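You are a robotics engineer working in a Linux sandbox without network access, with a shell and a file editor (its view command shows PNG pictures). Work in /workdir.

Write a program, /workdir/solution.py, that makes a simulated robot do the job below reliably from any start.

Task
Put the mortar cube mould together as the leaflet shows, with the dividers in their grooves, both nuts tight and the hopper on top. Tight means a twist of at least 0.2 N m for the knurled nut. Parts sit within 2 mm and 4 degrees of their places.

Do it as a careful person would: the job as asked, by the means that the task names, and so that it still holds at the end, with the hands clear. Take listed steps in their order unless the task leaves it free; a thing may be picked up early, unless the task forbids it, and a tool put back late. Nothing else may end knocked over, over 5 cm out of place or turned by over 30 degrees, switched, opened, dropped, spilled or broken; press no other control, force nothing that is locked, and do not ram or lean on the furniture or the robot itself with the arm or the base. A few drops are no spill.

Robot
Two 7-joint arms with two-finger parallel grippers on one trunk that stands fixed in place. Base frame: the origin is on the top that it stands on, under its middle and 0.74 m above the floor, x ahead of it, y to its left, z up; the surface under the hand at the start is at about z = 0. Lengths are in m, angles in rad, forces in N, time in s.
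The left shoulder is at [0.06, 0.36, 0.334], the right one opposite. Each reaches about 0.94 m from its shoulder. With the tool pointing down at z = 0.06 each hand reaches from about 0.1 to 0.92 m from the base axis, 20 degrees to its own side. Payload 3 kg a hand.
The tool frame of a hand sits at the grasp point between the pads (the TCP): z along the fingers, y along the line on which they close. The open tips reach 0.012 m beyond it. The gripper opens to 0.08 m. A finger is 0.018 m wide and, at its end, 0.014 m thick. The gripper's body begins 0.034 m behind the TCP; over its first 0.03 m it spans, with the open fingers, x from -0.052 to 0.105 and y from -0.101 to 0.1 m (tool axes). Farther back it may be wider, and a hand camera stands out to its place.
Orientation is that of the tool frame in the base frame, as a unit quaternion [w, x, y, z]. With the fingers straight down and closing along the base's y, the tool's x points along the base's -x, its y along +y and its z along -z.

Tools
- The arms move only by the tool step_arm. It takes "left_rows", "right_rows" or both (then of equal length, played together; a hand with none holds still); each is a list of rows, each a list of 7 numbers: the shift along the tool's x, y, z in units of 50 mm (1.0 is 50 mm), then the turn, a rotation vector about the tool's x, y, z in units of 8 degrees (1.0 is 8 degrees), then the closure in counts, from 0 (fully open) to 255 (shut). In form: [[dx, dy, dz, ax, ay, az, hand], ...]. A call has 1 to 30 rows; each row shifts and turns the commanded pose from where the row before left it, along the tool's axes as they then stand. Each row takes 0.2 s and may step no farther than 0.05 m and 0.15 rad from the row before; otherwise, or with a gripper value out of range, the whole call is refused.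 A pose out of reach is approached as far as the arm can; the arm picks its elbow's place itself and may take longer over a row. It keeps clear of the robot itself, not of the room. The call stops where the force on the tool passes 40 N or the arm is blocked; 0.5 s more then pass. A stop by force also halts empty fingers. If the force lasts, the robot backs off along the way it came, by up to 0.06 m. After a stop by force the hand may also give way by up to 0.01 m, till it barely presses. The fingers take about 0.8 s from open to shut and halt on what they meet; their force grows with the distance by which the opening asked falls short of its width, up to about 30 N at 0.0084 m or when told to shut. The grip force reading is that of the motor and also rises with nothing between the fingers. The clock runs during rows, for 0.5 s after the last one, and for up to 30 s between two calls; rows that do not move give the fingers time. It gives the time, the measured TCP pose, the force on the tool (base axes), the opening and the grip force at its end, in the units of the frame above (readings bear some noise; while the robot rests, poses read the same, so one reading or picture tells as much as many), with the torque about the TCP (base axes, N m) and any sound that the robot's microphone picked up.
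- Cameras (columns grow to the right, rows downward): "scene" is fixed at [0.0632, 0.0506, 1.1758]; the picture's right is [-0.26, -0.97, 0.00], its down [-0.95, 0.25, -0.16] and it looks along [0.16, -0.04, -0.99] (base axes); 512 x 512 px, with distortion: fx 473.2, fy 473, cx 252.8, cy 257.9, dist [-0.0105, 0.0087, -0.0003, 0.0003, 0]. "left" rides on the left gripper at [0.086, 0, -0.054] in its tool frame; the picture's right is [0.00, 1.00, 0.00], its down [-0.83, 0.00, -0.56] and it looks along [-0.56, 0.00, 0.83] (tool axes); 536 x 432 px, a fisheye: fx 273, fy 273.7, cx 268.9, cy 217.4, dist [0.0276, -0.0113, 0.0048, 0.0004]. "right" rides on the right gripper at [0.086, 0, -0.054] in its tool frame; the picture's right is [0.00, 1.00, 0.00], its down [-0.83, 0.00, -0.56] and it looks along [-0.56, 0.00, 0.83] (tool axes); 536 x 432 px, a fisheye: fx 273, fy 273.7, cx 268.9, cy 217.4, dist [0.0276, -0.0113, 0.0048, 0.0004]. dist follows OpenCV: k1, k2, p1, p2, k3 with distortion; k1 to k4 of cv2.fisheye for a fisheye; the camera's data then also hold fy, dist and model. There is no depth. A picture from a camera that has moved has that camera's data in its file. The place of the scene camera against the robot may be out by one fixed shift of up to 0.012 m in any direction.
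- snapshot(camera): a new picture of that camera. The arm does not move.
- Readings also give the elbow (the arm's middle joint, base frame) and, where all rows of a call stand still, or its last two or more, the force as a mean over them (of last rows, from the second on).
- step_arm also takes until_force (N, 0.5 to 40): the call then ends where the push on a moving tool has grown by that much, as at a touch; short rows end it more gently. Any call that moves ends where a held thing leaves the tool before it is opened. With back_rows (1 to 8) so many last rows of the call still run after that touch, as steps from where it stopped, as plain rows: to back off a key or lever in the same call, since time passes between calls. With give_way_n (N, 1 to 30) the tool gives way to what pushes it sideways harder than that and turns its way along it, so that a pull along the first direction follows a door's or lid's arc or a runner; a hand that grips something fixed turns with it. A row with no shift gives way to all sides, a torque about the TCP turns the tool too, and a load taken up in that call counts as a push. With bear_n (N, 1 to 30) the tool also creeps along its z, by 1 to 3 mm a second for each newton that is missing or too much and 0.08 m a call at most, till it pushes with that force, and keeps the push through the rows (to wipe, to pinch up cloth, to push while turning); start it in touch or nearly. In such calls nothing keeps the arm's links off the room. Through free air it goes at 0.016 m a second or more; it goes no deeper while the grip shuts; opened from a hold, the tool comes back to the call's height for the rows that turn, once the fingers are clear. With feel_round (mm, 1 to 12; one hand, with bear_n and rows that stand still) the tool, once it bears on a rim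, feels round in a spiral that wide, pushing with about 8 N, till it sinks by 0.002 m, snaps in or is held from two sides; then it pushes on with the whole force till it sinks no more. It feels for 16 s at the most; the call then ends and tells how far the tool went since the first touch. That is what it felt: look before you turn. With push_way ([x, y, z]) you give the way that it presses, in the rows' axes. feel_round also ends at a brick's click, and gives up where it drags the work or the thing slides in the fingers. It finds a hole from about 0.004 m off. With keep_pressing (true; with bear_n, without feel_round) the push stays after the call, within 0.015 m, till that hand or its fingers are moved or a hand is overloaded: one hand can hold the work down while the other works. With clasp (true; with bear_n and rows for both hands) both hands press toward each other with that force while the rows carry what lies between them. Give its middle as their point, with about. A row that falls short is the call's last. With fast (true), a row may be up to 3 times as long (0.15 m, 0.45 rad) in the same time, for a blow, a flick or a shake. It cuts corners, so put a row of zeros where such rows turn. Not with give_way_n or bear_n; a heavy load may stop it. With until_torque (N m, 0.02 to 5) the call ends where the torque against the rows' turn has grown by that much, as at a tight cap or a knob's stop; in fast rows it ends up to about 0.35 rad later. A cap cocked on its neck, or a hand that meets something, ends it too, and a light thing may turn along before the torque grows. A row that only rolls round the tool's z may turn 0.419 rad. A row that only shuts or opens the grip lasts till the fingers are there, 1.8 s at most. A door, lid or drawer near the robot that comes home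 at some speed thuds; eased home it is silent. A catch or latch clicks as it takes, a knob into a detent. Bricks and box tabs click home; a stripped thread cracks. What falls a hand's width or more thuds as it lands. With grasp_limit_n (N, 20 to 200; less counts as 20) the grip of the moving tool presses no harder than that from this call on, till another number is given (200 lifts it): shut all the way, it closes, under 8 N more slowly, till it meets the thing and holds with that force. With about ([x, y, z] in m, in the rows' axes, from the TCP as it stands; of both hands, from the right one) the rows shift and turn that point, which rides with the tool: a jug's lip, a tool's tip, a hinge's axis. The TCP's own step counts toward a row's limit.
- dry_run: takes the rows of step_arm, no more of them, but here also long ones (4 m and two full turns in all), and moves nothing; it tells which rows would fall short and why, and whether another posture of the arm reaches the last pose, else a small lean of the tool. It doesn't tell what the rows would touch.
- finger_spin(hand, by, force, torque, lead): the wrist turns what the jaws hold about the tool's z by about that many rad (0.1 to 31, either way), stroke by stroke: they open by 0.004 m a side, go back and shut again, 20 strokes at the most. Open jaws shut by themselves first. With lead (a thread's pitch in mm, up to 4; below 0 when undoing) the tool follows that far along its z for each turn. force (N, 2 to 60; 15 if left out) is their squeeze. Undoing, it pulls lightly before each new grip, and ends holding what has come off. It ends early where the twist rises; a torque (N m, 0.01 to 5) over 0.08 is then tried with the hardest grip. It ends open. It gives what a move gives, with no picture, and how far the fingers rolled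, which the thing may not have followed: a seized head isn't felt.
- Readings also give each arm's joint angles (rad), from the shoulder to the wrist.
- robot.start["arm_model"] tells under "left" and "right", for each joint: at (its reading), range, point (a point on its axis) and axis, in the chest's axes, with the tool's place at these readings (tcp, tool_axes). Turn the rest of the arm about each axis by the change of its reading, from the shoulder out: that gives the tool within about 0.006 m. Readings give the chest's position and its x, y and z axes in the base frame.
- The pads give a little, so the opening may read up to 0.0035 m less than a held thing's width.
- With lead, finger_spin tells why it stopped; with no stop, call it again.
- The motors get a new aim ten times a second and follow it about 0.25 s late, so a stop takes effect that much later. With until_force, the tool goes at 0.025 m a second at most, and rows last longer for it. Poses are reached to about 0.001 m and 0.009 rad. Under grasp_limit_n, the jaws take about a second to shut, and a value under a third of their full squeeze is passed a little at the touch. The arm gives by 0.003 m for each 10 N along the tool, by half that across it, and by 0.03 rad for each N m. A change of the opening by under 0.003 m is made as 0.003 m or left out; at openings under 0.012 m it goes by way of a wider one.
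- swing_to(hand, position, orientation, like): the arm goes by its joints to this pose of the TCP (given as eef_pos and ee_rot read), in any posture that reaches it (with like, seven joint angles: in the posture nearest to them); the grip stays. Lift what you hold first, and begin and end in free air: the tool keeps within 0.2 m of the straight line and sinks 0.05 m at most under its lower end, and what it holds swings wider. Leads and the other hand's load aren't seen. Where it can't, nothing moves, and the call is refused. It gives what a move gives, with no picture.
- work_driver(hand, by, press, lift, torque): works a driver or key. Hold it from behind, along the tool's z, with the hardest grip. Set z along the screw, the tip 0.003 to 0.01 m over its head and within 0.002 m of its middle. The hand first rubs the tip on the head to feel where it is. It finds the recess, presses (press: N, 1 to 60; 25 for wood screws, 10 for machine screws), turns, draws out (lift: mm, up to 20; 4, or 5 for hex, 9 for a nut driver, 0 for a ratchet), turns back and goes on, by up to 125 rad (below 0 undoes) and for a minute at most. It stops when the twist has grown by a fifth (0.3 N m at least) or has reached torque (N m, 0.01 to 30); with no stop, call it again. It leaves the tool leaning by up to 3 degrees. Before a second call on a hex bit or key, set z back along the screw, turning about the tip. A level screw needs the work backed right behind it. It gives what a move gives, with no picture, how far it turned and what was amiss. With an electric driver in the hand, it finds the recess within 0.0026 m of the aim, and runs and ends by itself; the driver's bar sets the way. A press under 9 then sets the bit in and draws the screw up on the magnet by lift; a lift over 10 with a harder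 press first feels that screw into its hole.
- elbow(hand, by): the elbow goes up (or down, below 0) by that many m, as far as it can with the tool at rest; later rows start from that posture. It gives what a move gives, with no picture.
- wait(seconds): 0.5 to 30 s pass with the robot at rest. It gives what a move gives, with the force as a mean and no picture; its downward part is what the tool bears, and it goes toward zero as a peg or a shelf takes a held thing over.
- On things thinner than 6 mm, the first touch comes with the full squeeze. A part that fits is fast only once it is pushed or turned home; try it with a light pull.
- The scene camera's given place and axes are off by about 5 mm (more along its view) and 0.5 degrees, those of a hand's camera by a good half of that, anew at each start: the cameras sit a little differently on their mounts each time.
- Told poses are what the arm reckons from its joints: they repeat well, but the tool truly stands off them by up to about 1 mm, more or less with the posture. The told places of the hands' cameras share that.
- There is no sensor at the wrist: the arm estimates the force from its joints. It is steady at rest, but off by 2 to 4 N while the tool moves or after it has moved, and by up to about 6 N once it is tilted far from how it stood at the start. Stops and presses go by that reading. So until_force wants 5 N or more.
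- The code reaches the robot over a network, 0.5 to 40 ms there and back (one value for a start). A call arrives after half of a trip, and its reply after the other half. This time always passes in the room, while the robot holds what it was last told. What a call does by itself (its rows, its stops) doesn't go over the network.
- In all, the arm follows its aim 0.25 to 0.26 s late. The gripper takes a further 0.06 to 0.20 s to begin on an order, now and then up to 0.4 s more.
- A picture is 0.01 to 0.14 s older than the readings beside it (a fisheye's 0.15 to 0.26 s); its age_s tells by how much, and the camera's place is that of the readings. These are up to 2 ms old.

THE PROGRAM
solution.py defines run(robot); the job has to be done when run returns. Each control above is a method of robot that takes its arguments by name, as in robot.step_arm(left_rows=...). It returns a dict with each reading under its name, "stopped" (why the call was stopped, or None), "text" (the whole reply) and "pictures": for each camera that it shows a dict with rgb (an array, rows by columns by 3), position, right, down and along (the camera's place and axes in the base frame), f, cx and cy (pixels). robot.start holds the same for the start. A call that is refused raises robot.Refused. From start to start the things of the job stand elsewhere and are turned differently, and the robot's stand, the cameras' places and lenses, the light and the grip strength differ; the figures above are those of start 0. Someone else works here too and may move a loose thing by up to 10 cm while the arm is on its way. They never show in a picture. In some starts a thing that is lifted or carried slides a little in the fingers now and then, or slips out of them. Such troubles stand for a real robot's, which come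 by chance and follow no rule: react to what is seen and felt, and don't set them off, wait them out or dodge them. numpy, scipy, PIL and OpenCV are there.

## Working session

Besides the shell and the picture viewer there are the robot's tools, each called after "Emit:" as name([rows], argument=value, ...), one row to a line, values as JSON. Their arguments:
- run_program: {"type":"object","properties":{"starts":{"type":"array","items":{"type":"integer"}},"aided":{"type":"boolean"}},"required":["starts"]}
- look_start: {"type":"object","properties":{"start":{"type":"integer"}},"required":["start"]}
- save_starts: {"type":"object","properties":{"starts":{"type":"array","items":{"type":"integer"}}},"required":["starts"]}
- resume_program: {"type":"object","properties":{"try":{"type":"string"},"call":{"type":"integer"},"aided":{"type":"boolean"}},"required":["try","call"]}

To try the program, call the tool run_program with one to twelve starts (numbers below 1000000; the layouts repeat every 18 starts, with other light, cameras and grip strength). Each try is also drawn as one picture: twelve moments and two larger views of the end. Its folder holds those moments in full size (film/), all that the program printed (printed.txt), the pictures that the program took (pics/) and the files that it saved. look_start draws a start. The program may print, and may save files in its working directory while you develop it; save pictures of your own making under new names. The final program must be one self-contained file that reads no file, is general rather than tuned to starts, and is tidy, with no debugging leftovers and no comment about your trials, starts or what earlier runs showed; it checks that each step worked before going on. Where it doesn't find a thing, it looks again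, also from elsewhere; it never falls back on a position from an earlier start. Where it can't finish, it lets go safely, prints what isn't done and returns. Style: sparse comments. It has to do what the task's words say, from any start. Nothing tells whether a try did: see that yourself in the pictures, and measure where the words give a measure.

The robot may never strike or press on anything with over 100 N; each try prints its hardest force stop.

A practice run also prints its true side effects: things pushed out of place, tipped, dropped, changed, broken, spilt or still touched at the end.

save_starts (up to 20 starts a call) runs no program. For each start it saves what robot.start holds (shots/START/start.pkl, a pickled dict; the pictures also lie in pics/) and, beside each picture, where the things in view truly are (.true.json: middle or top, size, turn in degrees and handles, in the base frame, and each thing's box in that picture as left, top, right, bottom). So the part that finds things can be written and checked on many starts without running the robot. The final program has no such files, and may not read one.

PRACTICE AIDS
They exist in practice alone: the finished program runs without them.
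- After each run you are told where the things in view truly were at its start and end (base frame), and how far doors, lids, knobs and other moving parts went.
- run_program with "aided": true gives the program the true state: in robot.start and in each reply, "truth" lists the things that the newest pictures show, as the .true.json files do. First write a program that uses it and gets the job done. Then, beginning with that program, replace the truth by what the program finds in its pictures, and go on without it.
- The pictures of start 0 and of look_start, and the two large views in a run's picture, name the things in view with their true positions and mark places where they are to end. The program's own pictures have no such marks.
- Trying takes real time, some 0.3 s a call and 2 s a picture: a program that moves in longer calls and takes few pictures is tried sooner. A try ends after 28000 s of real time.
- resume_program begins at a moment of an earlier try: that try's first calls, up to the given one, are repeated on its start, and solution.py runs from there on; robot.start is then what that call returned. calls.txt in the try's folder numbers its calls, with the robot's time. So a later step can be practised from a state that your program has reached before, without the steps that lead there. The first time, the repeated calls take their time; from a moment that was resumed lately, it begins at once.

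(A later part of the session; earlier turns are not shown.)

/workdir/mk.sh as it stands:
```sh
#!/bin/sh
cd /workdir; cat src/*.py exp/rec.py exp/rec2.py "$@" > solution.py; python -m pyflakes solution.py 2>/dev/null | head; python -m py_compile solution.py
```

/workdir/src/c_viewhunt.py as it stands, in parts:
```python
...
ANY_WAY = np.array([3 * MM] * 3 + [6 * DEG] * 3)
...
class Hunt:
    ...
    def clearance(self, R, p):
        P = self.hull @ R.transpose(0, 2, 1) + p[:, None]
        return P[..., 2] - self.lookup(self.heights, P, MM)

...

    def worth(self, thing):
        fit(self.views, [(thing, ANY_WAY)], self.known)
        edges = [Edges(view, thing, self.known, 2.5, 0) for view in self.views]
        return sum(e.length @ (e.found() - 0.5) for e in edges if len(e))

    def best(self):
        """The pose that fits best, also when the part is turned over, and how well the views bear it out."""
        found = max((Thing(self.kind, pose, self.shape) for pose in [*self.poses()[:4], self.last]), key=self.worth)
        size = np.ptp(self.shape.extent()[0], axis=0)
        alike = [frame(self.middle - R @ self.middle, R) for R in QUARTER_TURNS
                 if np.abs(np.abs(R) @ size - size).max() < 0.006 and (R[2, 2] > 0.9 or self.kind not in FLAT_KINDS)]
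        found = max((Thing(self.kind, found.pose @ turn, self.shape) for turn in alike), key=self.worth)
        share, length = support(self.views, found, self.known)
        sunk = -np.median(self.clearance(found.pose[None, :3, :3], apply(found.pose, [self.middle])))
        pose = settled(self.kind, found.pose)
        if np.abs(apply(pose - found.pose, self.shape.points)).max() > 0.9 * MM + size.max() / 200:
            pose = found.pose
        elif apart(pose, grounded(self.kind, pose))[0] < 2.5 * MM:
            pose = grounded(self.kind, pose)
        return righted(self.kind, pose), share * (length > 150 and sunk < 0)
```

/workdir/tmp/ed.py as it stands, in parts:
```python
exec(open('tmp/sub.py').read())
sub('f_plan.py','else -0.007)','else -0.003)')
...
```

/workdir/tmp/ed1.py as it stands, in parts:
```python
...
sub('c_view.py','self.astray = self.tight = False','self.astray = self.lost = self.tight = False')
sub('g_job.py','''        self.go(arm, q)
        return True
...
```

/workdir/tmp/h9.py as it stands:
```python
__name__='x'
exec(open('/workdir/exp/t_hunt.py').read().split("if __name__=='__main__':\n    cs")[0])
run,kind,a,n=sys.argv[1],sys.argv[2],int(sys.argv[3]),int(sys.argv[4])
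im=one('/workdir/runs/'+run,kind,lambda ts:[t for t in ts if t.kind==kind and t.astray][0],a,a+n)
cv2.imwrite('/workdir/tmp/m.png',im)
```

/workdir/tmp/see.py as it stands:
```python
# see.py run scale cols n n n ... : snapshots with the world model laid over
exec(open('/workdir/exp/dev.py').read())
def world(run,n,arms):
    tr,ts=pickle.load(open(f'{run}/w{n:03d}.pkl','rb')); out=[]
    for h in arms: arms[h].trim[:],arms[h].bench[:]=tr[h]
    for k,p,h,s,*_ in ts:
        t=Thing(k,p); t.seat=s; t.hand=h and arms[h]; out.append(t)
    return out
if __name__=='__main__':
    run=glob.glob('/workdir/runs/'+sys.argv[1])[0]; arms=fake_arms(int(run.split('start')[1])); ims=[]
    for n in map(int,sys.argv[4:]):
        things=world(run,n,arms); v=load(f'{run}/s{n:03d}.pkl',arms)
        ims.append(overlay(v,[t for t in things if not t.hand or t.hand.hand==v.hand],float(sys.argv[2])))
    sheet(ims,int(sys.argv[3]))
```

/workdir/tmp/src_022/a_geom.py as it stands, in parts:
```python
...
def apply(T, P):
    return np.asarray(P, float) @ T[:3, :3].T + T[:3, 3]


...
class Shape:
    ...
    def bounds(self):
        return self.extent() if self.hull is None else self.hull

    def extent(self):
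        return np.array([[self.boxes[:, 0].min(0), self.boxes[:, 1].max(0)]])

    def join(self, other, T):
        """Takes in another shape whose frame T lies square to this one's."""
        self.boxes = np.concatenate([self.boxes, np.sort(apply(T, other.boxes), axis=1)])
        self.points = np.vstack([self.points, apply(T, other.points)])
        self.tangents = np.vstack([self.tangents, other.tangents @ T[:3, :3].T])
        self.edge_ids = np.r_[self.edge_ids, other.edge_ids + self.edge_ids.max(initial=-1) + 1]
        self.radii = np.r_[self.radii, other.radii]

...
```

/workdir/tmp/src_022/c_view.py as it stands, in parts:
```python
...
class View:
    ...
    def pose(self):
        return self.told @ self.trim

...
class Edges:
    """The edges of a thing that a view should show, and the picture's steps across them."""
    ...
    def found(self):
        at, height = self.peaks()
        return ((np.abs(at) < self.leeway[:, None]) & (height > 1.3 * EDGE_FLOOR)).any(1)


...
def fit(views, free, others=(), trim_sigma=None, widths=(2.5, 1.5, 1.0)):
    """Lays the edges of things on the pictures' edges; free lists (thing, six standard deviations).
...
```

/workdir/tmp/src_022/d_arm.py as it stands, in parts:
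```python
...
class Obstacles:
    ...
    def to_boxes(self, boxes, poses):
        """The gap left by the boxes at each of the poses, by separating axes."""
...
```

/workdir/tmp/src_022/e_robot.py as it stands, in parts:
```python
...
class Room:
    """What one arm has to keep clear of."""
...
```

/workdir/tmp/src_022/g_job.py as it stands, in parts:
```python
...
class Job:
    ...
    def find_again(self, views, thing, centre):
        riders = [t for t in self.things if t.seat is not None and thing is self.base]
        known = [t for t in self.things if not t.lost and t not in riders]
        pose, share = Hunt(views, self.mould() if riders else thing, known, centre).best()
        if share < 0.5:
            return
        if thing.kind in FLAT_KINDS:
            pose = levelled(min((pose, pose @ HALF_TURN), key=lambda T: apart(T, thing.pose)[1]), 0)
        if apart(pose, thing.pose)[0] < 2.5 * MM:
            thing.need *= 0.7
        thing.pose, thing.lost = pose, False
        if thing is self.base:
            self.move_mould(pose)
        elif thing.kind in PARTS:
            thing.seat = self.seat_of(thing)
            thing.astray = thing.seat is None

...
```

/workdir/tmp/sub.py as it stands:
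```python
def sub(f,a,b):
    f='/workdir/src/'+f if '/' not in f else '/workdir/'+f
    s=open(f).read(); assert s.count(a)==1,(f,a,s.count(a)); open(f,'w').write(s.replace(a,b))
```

```bash
cd /workdir && export OMP_NUM_THREADS=1 && sed -i 's/t.kind==kind and t.astray\]/t.kind==kind and t.pose[2,2]<.9]/' tmp/h9.py && python tmp/h9.py 022_start3 'side wall' 52 5; grep -n '^##' runs/022_start12/log.txt | sed -n '12,60p' | cut -c1-190;  grep -n '^##' runs/022_start18/log.txt | cut -c1-250
```

```text
t3 52 side wall sup 0.76 2146 up [-1.  0.  0.] z 0 218 away 20 None 4+5s
281:## c226 plan side wall right 8.9 from [356 -221] grasp [0 9] pitch 0 skew 0 to [340.0 -240.0 109.0][127.3 0.0 127.3] cpu 5
315:## c252 plan side wall right 1.8 from [341 -240] grasp [94 0] pitch 45 skew 0 to [400.0 -200.0 0.0][0.0 0.0 180.0] cpu 1
351:## c280 plan side wall left 0.1 from [400 -200] grasp [0 0] pitch 0 skew 0 seat [0 54] cpu 0
352:## c280 plan side wall right 0.1 from [400 -200] grasp [0 0] pitch 0 skew 0 seat [0 -54] cpu 0
354:## c281 TROUBLE Trouble("the right arm was stopped: stopped (right hand): the arm was blocked (arm near the robot's body); the commanded pose is now the measured one")
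355:## c281 plan side wall right 0.0 from [400 -200] grasp [0 0] pitch 0 skew 0 seat [0 -54] cpu 0
401:## seated side wall  [-0.8 0.1 -0.4][-0.2 0.0 0.0] [0.90 795.48]
402:## c312 plan divider right 1.0 from [319 -54] grasp [0 0] pitch 0 skew 0 seat [72 -27] cpu 19
425:## toppled divider
441:## hunt divider s80+5 [484.9 -71.9 3.9][3.2 125.8 125.8] up [0.00 1.00 0.00] 0.92 cpu 5
442:## c345 plan divider left 2.6 from [485 -72] grasp [0 12] pitch 64 skew 0 to [480.0 -40.0 0.0][-0.0 0.0 180.0] cpu 1
479:## c374 plan divider left 0.0 from [481 -41] grasp [0 0] pitch 0 skew 0 seat [72 -27] cpu 0
480:## c374 plan clamp bar left 0.5 from [523 516] grasp [-25 0] pitch 0 skew 0 seat [98 0] cpu 1
508:## toppled clamp bar
527:## hunt clamp bar s96+5 [468.2 -113.0 17.8][-76.4 -161.6 4.1] up [-0.00 -0.05 -1.00] 0.79 cpu 5
528:## c415 plan shove clamp bar right [481.5 -184.1 16.5][76.9 162.7 0.0] [73.4 60.3 0.0] [504.8 -102.8 18.0][2.8 -180.0 -0.0] cpu 7
557:## hunt clamp bar s102+5 [489.1 -86.6 18.0][178.5 -23.1 -0.0] up [-0.00 0.00 -1.00] 0.88 cpu 4
558:## shoved None clamp bar [504.8 -102.8 18.0][2.8 -180.0 -0.0] [489.1 -86.6 18.0][178.5 -23.1 -0.0]
559:## c442 plan clamp bar right 9.1 from [489 -87] grasp [44 0] pitch -45 skew 0 to [511.0 -80.0 68.3][127.3 0.0 127.3] cpu 2
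595:## c470 TROUBLE Missing('the clamp bar is not where it was')
613:## hunt clamp bar s114+5 [576.1 76.1 11.7][-67.1 -75.3 70.7] up [0.03 -1.00 -0.04] 0.40 cpu 4
632:## hunt clamp bar s119+5 [573.6 141.6 7.8][-62.7 -69.0 76.2] up [-0.00 -1.00 0.10] 0.44 cpu 5
650:## hunt clamp bar s124+5 [516.9 -58.8 66.7][124.4 24.9 105.2] up [0.91 0.39 -0.16] 0.38 cpu 5
670:## hunt clamp bar s129+5 [128.8 222.2 0.0][-0.0 0.0 -176.4] up [-0.00 -0.00 1.00] 0.93 cpu 5
671:## c541 plan clamp bar right 2.2 from [129 222] grasp [-58 0] pitch 26 skew 0 to [440.0 40.0 0.0][0.0 0.0 180.0] cpu 13
704:## c566 plan clamp bar right 1.2 from [439 40] grasp [-25 0] pitch 10 skew 0 seat [98 0] cpu 4
705:## c566 plan nut left 0.0 from [427 591] grasp [0 0] pitch 0 skew 0 seat [98 0] cpu 1
731:## toppled nut
747:## hunt nut s145+5 [480.3 -140.1 -0.3][0.0 0.0 0.0] up [-0.00 0.00 1.00] 0.68 cpu 3
748:## c602 plan nut left 0.0 from [480 -140] grasp [0 0] pitch 0 skew 0 seat [98 0] cpu 1
749:## c602 plan divider left 0.0 from [481 -41] grasp [0 0] pitch 0 skew 0 seat [72 -27] cpu 2
772:## toppled divider
788:## hunt divider s154+5 [487.9 -51.0 22.3][0.4 -90.0 0.4] up [1.00 -0.00 0.00] 0.81 cpu 5
789:## c635 plan divider right 2.6 from [488 -51] grasp [7 0] pitch -64 skew 0 to [480.0 -40.0 40.0][-0.0 -180.0 -0.0] cpu 2
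826:## c664 plan divider left 0.0 from [480 -41] grasp [0 0] pitch 0 skew 0 seat [72 -27] cpu 0
830:## c667 end
60:## c56 plan middle wall right 1.4 from [255 52] grasp [-24 0] pitch 0 skew 0 seat [0 0] cpu 4
107:## seated middle wall  [1.2 0.0 0.4][-0.0 -0.0 0.0] [0.96 809.52]
108:## c88 plan side wall left 0.1 from [205 33] grasp [0 0] pitch 0 skew 0 seat [0 54] cpu 0
155:## seated side wall  [-0.1 0.1 0.1][-0.0 0.2 0.0] [1.00 797.35]
156:## c120 plan side wall left 3.6 from [128 -229] grasp [84 0] pitch -10 skew 0 to [360.0 -440.0 0.0][0.0 0.0 135.0] cpu 7
178:## GAVE UP side wall Trouble("the left hand did not get through: stopped in row 3 (left hand): the force on the tool changed by as much as was asked; the commanded pose now lies on the row's line, as far along as the tool got")
179:## c137 TROUBLE Trouble("the left hand did not get through: stopped in row 3 (left hand): the force on the tool changed by as much as was asked; the commanded pose now lies on the row's line, as far along as the tool got")
197:## c151 plan side wall right 0.1 from [401 -480] grasp [0 0] pitch 0 skew 0 seat [0 -54] cpu 0
241:## seated side wall  [0.0 0.1 0.6][-0.1 0.1 -0.0] [0.85 802.34]
242:## c180 plan divider left 1.0 from [486 324] grasp [0 0] pitch 0 skew 0 seat [72 -27] cpu 20
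268:## toppled divider
286:## hunt divider s51+5 [370.2 251.8 3.9][-90.0 0.3 -0.3] up [-0.00 -1.00 0.00] 0.83 cpu 4
287:## c218 plan divider left 3.5 from [370 252] grasp [0 -12] pitch 64 skew 0 to [400.0 280.0 0.0][-0.0 -0.0 -45.0] cpu 1
323:## c246 plan divider left 0.2 from [400 280] grasp [0 0] pitch 0 skew 0 seat [24 -27] cpu 0
324:## c246 plan clamp bar left 1.3 from [472 -73] grasp [25 0] pitch 0 skew 0 seat [-98 0] cpu 4
349:## toppled clamp bar
372:## hunt clamp bar s67+5 [398.6 -475.6 0.0][-0.0 0.0 -127.1] up [0.00 -0.00 1.00] 0.92 cpu 4
373:## c288 plan clamp bar right 0.7 from [399 -476] grasp [25 0] pitch 0 skew 0 seat [98 0] cpu 1
374:## c288 plan nut left 0.0 from [573 429] grasp [0 0] pitch 0 skew 0 seat [-98 0] cpu 0
400:## toppled nut
421:## hunt nut s76+5 [411.6 430.2 -0.3][0.0 0.0 0.0] up [-0.00 0.00 1.00] 0.71 cpu 3
422:## c329 plan nut left 0.1 from [412 430] grasp [0 0] pitch 0 skew 0 seat [-98 0] cpu 0
423:## c329 plan divider left 0.2 from [400 280] grasp [0 0] pitch 0 skew 0 seat [24 -27] cpu 4
446:## toppled divider
466:## hunt divider s85+5 [402.3 310.5 22.3][0.4 -90.0 0.4] up [1.00 0.00 0.00] 0.82 cpu 5
467:## c366 plan divider right 3.1 from [402 310] grasp [7 0] pitch 64 skew 0 to [400.0 320.0 0.0][-0.0 -0.0 -135.0] cpu 3
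504:## c395 plan divider left 0.2 from [400 321] grasp [0 0] pitch 0 skew 0 seat [72 -27] cpu 0
509:## c399 end
```

```bash
cd /workdir && export OMP_NUM_THREADS=1 && sed -n '156,196p' runs/022_start18/log.txt | cut -c1-200; sed -n '575,596p' runs/022_start12/log.txt | cut -c1-200; python tmp/see.py runs/022_start12 1 3 112 113 114 115 116 124
```

```text
## c120 plan side wall left 3.6 from [128 -229] grasp [84 0] pitch -10 skew 0 to [360.0 -440.0 0.0][0.0 0.0 135.0] cpu 7
c121 179s swing_to l n=0  p=[229.8 -168.1 116.0] F=[-0.6 -0.6 0.2] Tz=-0.08 w=0.035 J=[0.62 0.49 0.63 2.10 -0.30 0.78 -1.42] dq=0.01
c122 180s swing_to l n=0  p=[210.5 -247.0 119.1] F=[-0.8 1.2 0.8] Tz=0.14 w=0.035 J=[0.56 0.76 0.82 1.83 -0.49 0.90 -1.76] dq=0.01
c123 181s wait l n=0 seconds=0.5 p=[210.6 -246.9 119.2] F=[-0.8 1.2 0.8] Tz=0.14 w=0.035
snap s032 left
# confirm side wall  [127.8 -229.0 -0.0][-0.0 -0.0 -11.8] [0.91 605.48]
c125 184s step_arm l n=2 until_force=10 p=[209.8 -246.5 61.4] F=[-1.4 -0.3 1.8] Tz=-0.02 w=0.035
c126 185s wait l n=0 seconds=0.5 p=[209.9 -246.5 61.6] F=[-1.5 -0.4 1.8] Tz=-0.02 w=0.035
snap s033 left
# confirm side wall  [128.0 -228.9 -0.0][-0.0 -0.0 -11.8] [0.88 584.38]
c128 187s step_arm l n=1 until_force=10 p=[210.1 -246.7 33.5] F=[-1.7 -1.4 2.6] Tz=0.06 w=0.035
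c129 188s wait l n=0 seconds=0.5 p=[210.1 -246.6 33.7] F=[-1.7 -1.3 2.6] Tz=0.06 w=0.035
snap s034 left
# confirm side wall  [128.8 -229.3 -0.0][0.0 0.0 -11.8] [0.65 403.55]
c131 190s step_arm l n=1  p=[210.1 -246.7 33.7] F=[-1.4 -1.4 2.6] Tz=0.09 w=0.0141
c132 190s wait l n=0 seconds=0.5 p=[210.1 -246.7 33.7] F=[-1.1 -1.5 2.9] Tz=0.06 w=0.0141
snap s035 left
# feel side wall [0.1 -0.0 0.7][0.0 0.2 0.1] 0.87
c134 192s step_arm l n=3  p=[210.4 -246.3 119.3] F=[0.0 0.0 -3.0] Tz=-0.02 w=0.0141
c135 193s swing_to l n=0  p=[333.1 -134.0 155.8] F=[0.2 -0.3 -4.4] Tz=0.06 w=0.0141 J=[0.52 0.44 0.58 2.01 -0.33 0.96 -1.29] dq=0.01
c136 197s swing_to l n=0  p=[369.8 -470.4 163.5] F=[-1.2 0.2 -1.1] Tz=0.06 w=0.0141 J=[1.01 1.14 0.33 0.99 0.07 0.41 1.00] dq=0.02
c137 201s step_arm l n=3 until_force=10 p=[369.8 -470.5 102.7] F=[-0.8 0.0 2.2] Tz=-0.06 w=0.0141 | stopped in row 3 (left hand): touch
## GAVE UP side wall Trouble("the left hand did not get through: stopped in row 3 (left hand): the force on the tool changed by as much as was asked; the commanded pose now lies on the row's line, as 
## c137 TROUBLE Trouble("the left hand did not get through: stopped in row 3 (left hand): the force on the tool changed by as much as was asked; the commanded pose now lies on the row's line, as far a
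c138 202s step_arm l n=3  p=[370.5 -471.0 162.7] F=[-1.0 -0.2 -0.4] Tz=0.21 w=0.0141
c139 204s swing_to l n=0  p=[341.0 -420.4 94.3] F=[-0.7 -0.5 -0.9] Tz=0.03 w=0.0141 J=[1.03 1.28 0.49 0.74 -0.63 1.06 0.66] dq=0.04
c140 205s wait l n=0 seconds=0.5 p=[340.7 -420.6 94.2] F=[0.1 1.6 -0.6] Tz=0.0 w=0.0141
snap s036 left
# feel side wall [0.3 0.3 3.6][0.1 18.3 0.2] 0.99
c142 209s step_arm l n=4 until_force=9 p=[340.5 -420.2 56.3] F=[-1.0 1.5 -0.5] Tz=0.05 w=0.0141
c143 210s wait l n=0 seconds=0.5 p=[340.3 -420.3 56.5] F=[-0.1 2.3 0.3] Tz=0.05 w=0.0141
snap s037 left
# feel side wall [1.7 0.1 1.7][0.0 19.3 0.1] 0.82
c145 212s step_arm l n=3 until_force=9 p=[341.2 -420.6 37.2] F=[0.2 1.6 -0.6] Tz=0.06 w=0.0141 | stopped in row 3 (left hand): touch
c146 213s step_arm l n=1  p=[341.3 -421.1 36.9] F=[-0.3 1.7 1.5] Tz=0.03 w=0.035
c147 214s step_arm l n=2  p=[340.8 -420.9 94.3] F=[-0.7 2.1 0.4] Tz=0.07 w=0.035
c148 215s wait l n=0 seconds=0.5 p=[340.7 -420.9 94.3] F=[-2.1 1.8 2.0] Tz=0.15 w=0.035
snap s038 left
# confirm side wall  [401.3 -479.7 -0.0][-0.0 0.0 135.3] [0.66 538.70]
c150 218s swing_to l n=0  p=[711.4 187.4 449.0] F=[1.0 0.6 0.3] Tz=0.02 w=0.035 J=[0.23 0.24 0.14 1.53 -0.43 1.21 0.20] dq=0.01
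c151 220s swing_to l n=0  p=[328.7 543.3 616.8] F=[0.9 -0.1 -0.1] Tz=0.0 w=0.035 J=[-0.57 -0.61 -0.02 1.90 -0.01 1.83 -0.59] dq=0.03
snap s110 right
# feel clamp bar [0.8 -0.2 0.7][-0.1 0.0 0.1] 0.54
c456 704s step_arm r n=4  p=[532.5 -97.5 102.6] F=[0.4 1.1 -2.1] Tz=0.19 w=0.0198
c457 706s swing_to r n=0  p=[563.6 -83.2 452.5] F=[0.2 -0.2 -2.5] Tz=0.05 w=0.0198 J=[0.43 -0.06 -0.03 1.89 0.36 1.18 0.58] dq=0.09
c458 708s swing_to r n=0  p=[432.1 -203.2 748.5] F=[1.3 -1.4 -0.7] Tz=0.01 w=0.0198 J=[0.73 -0.80 -0.29 2.08 0.35 0.92 0.71] dq=0.03
c459 710s swing_to r n=0  p=[550.3 -36.1 334.9] F=[0.3 -1.2 -1.4] Tz=0.09 w=0.0198 J=[1.30 -0.09 -0.71 2.34 0.32 0.33 0.70] dq=0.01
c460 712s swing_to r n=0  p=[512.5 -80.0 173.0] F=[0.9 -1.2 -2.8] Tz=0.04 w=0.0198 J=[1.88 0.61 -1.13 2.61 0.33 -0.27 0.65] dq=0.05
c461 713s wait r n=0 seconds=0.5 p=[512.6 -80.2 172.7] F=[0.9 -1.5 -2.7] Tz=0.03 w=0.0198
snap s111 right
# feel clamp bar [0.2 0.2 0.9][-0.0 -0.0 0.0] 0.64
c463 715s step_arm r n=4 until_force=9 p=[512.4 -79.9 133.6] F=[0.5 -2.3 -2.0] Tz=0.34 w=0.0198
c464 716s wait r n=0 seconds=0.5 p=[512.3 -80.1 133.6] F=[0.6 -2.3 -2.1] Tz=0.36 w=0.0198
snap s112 right
# feel clamp bar [0.8 0.0 4.0][-0.0 0.0 -0.0] 0.60
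c466 719s step_arm r n=3 until_force=9 p=[511.3 -80.1 113.7] F=[0.2 -2.4 -1.9] Tz=0.29 w=0.0198 | stopped in row 3 (right hand): touch
c467 720s step_arm r n=1  p=[511.3 -80.0 113.7] F=[0.5 -1.8 0.1] Tz=0.24 w=0.0406
c468 721s step_arm r n=2  p=[510.6 -80.0 172.2] F=[0.7 -2.3 0.6] Tz=0.02 w=0.0406
c469 722s wait r n=0 seconds=0.5 p=[510.5 -80.0 172.2] F=[0.9 -2.4 0.4] Tz=0.1 w=0.0406
snap s113 right
# confirm clamp bar Missing('the clamp bar is not where it was') [511.9 -79.9 68.3][127.3 0.0 127.3] [0.49 564.43]
## c470 TROUBLE Missing('the clamp bar is not where it was')
c471 723s swing_to r n=0  p=[518.3 -67.7 257.7] F=[0.5 -0.9 0.2] Tz=0.03 w=0.0406 J=[2.22 0.44 -1.48 2.57 0.59 -0.05 0.51] dq=0.02Traceback (most recent call last):
  File "/workdir/tmp/see.py", line 10, in <module>
    run=glob.glob('/workdir/runs/'+sys.argv[1])[0]; arms=fake_arms(int(run.split('start')[1])); ims=[]
        ~~~~~~~~~~~~~~~~~~~~~~~~~~~~~~~~~~~~~~~^^^
IndexError: list index out of range
```

View /workdir/tmp/m.png

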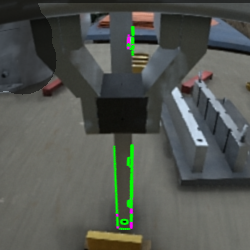

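```bash
cd /workdir && export OMP_NUM_THREADS=1 && python tmp/see.py 022_start12 1 3 112 113 114 115 116 124
```

```text
(no output)
```

View /workdir/tmp/m.png

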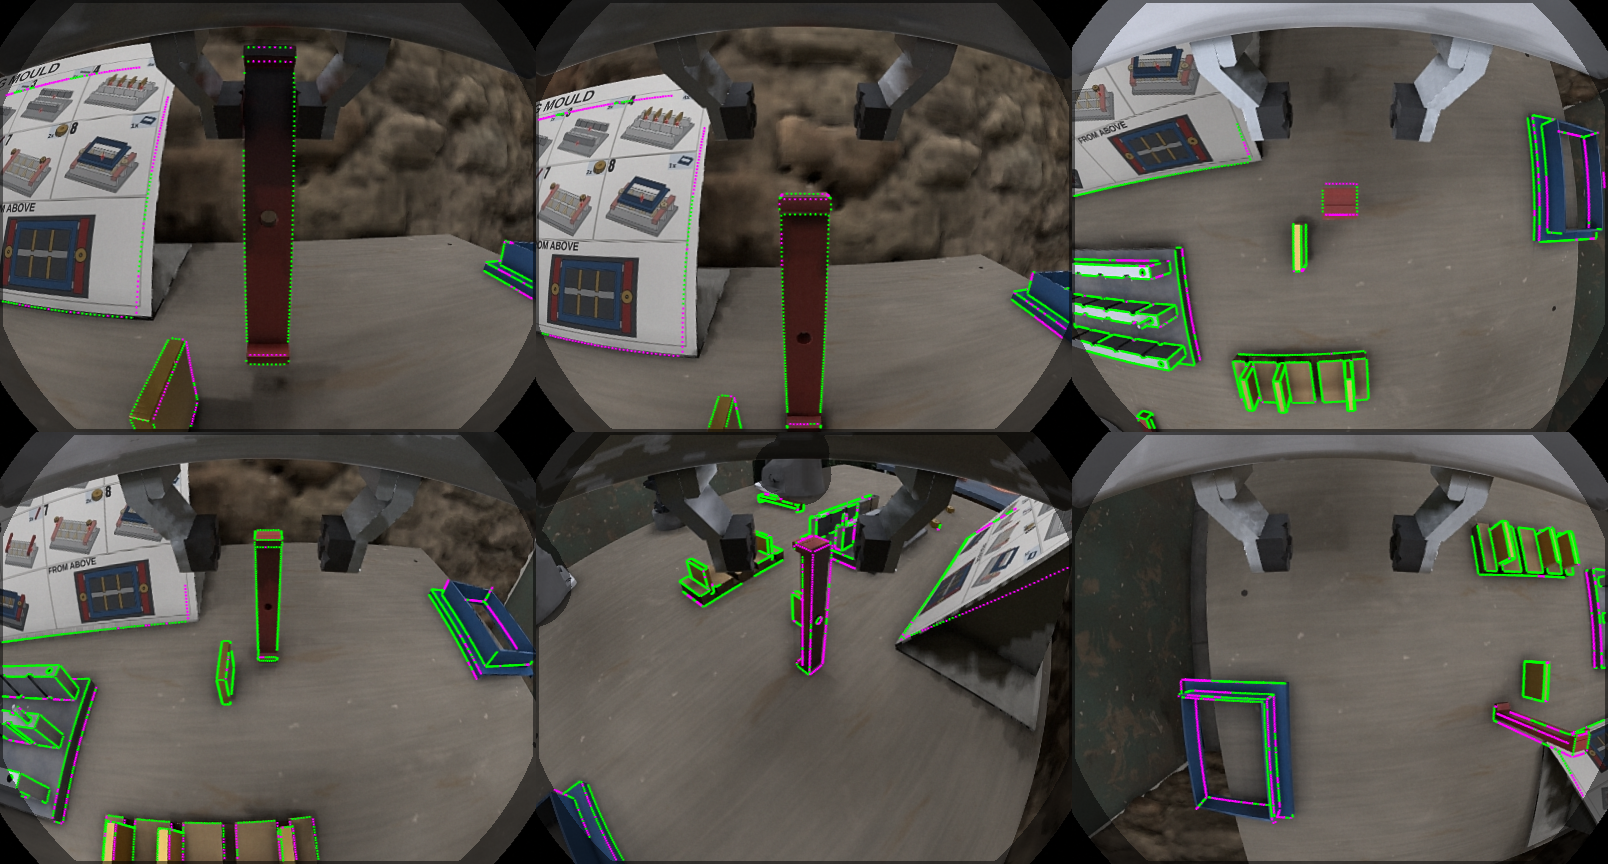

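```bash
cd /workdir && export OMP_NUM_THREADS=1 && grep -n "extent()\[0\].mean(0)" src/*.py; grep -n "class Thing" -A22 src/*.py
```

```text
src/b_shapes.py:144:    middle, up = SHAPES[kind].extent()[0].mean(0), pose[:3, :3] @ resting(kind, pose)[2, :3]
src/c_viewhunt.py:39:        self.middle = self.shape.extent()[0].mean(0)
src/f_plan.py:62:            goal = grounded(self.kind, shifted(goal, -apply(goal, SHAPES[self.kind].extent()[0].mean(0))))
src/c_view.py:5:class Thing:
src/c_view.py-6-    """A shape at a pose: in the base frame, or in the tool frame of the hand that holds it."""
src/c_view.py-7-
src/c_view.py-8-    def __init__(self, kind, pose, shape=None):
src/c_view.py-9-        self.kind, self.pose = kind, pose
src/c_view.py-10-        self.shape = shape or SHAPES[kind]
src/c_view.py-11-        self.hand = None
src/c_view.py-12-        self.seat = None
src/c_view.py-13-        self.astray = self.lost = self.tight = False
src/c_view.py-14-        self.need = 0.42
src/c_view.py-15-
src/c_view.py-16-    @property
src/c_view.py-17-    def xy(self):
src/c_view.py-18-        return self.pose[:2, 3]
src/c_view.py-19-
src/c_view.py-20-    def step(self, v):
src/c_view.py-21-        """Shifts it and turns it about its own origin, along the axes in which its pose is given."""
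src/c_view.py-22-        self.pose = frame(self.pose[:3, 3] + v[:3], rot(v[3:]) @ self.pose[:3, :3])
src/c_view.py-23-
src/c_view.py-24-
src/c_view.py-25-def finger_boxes(opening, margin=0.0):
src/c_view.py-26-    fingers = Shape()
src/c_view.py-27-    for s in (1, -1):
```

```bash
cd /workdir && export OMP_NUM_THREADS=1 && sed -i 's/\.extent()\[0\]\.mean(0)/.middle()/' src/*.py && python - <<'EOF'
exec(open('tmp/sub.py').read())
sub('a_geom.py','''    def join(self, other, T):''','''    def middle(self):
        return self.extent()[0].mean(0)

    def join(self, other, T):''')
sub('c_viewhunt.py','''    def worth(self, thing):
        fit(self.views, [(thing, ANY_WAY)], self.known)
        edges = [Edges(view, thing, self.known, 2.5, 0) for view in self.views]
        return sum(e.length @ (e.found() - 0.5) for e in edges if len(e))
''','''    def possible(self, pose):
        """Whether the place is free of the known things."""
        middle = apply(pose, self.middle)
        taken = any(np.linalg.norm(apply(t.pose, t.shape.middle()) - middle) < 0.005 for t in self.known)
        return not taken and np.median(self.clearance(pose[None, :3, :3], middle[None])) > 0

    def worth(self, thing):
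        fit(self.views, [(thing, ANY_WAY)], self.known)
        edges = [Edges(view, thing, self.known, 2.5, 0) for view in self.views]
        return self.possible(thing.pose), sum(e.length @ (e.found() - 0.5) for e in edges if len(e))
''')
sub('c_viewhunt.py','''        sunk = -np.median(self.clearance(found.pose[None, :3, :3], apply(found.pose, [self.middle])))
''','')
sub('c_viewhunt.py','''(length > 150 and sunk < 0)''','''(length > 150 and self.possible(found.pose))''')
sub('g_job.py','''        if share < 0.5:
            return
''','''        if share < 0.5 or Room(self.busy, known).fixed.to_boxes(thing.shape.bounds(), pose[None])[0] < -0.012:
            return
''') if 0 else None
EOF
python tmp/h9.py 022_start12 'clamp bar' 114 5; python tmp/h9.py 022_start12 'clamp bar' 129 5;  python tmp/h9.py 022_start3 'side wall' 147 5; cp tmp/m.png tmp/m1.png; python tmp/h9.py 022_start3 'side wall' 153 2; python -c "
import cv2,numpy as np; cv2.imwrite('tmp/m.png',cv2.resize(np.hstack([cv2.imread('tmp/m1.png'),cv2.imread('tmp/m.png')]),None,fx=2,fy=2))"
```

```text
12 114 clamp bar sup 0.61 2042 up [ 1.  0. -0.] z 0 137 away 6 None 4+5s
12 129 clamp bar sup 0.65 354 up [-0.1   0.61 -0.78] z 1 40 away 157 None 2+4s
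t3 147 side wall sup 0.90 326 up [-1.    0.01  0.02] z 0 219 away 19 None 2+5s
t3 153 side wall sup 0.69 1149 up [-0.26 -0.88  0.39] z -6 79 away 184 None 1+2s
```

View /workdir/tmp/m.png

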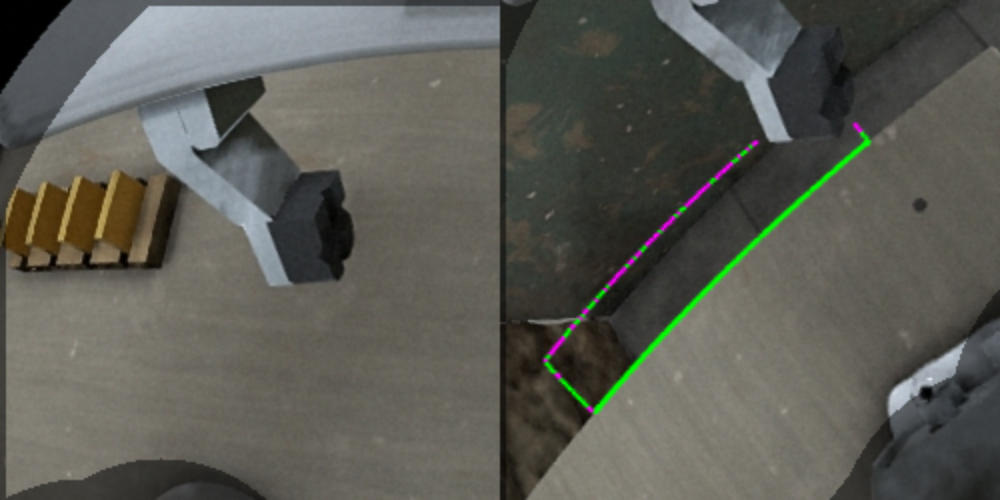

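```bash
cd /workdir && export OMP_NUM_THREADS=1 && ./mk.sh && cp -r src tmp/src_023
```

```text
(no output)
```

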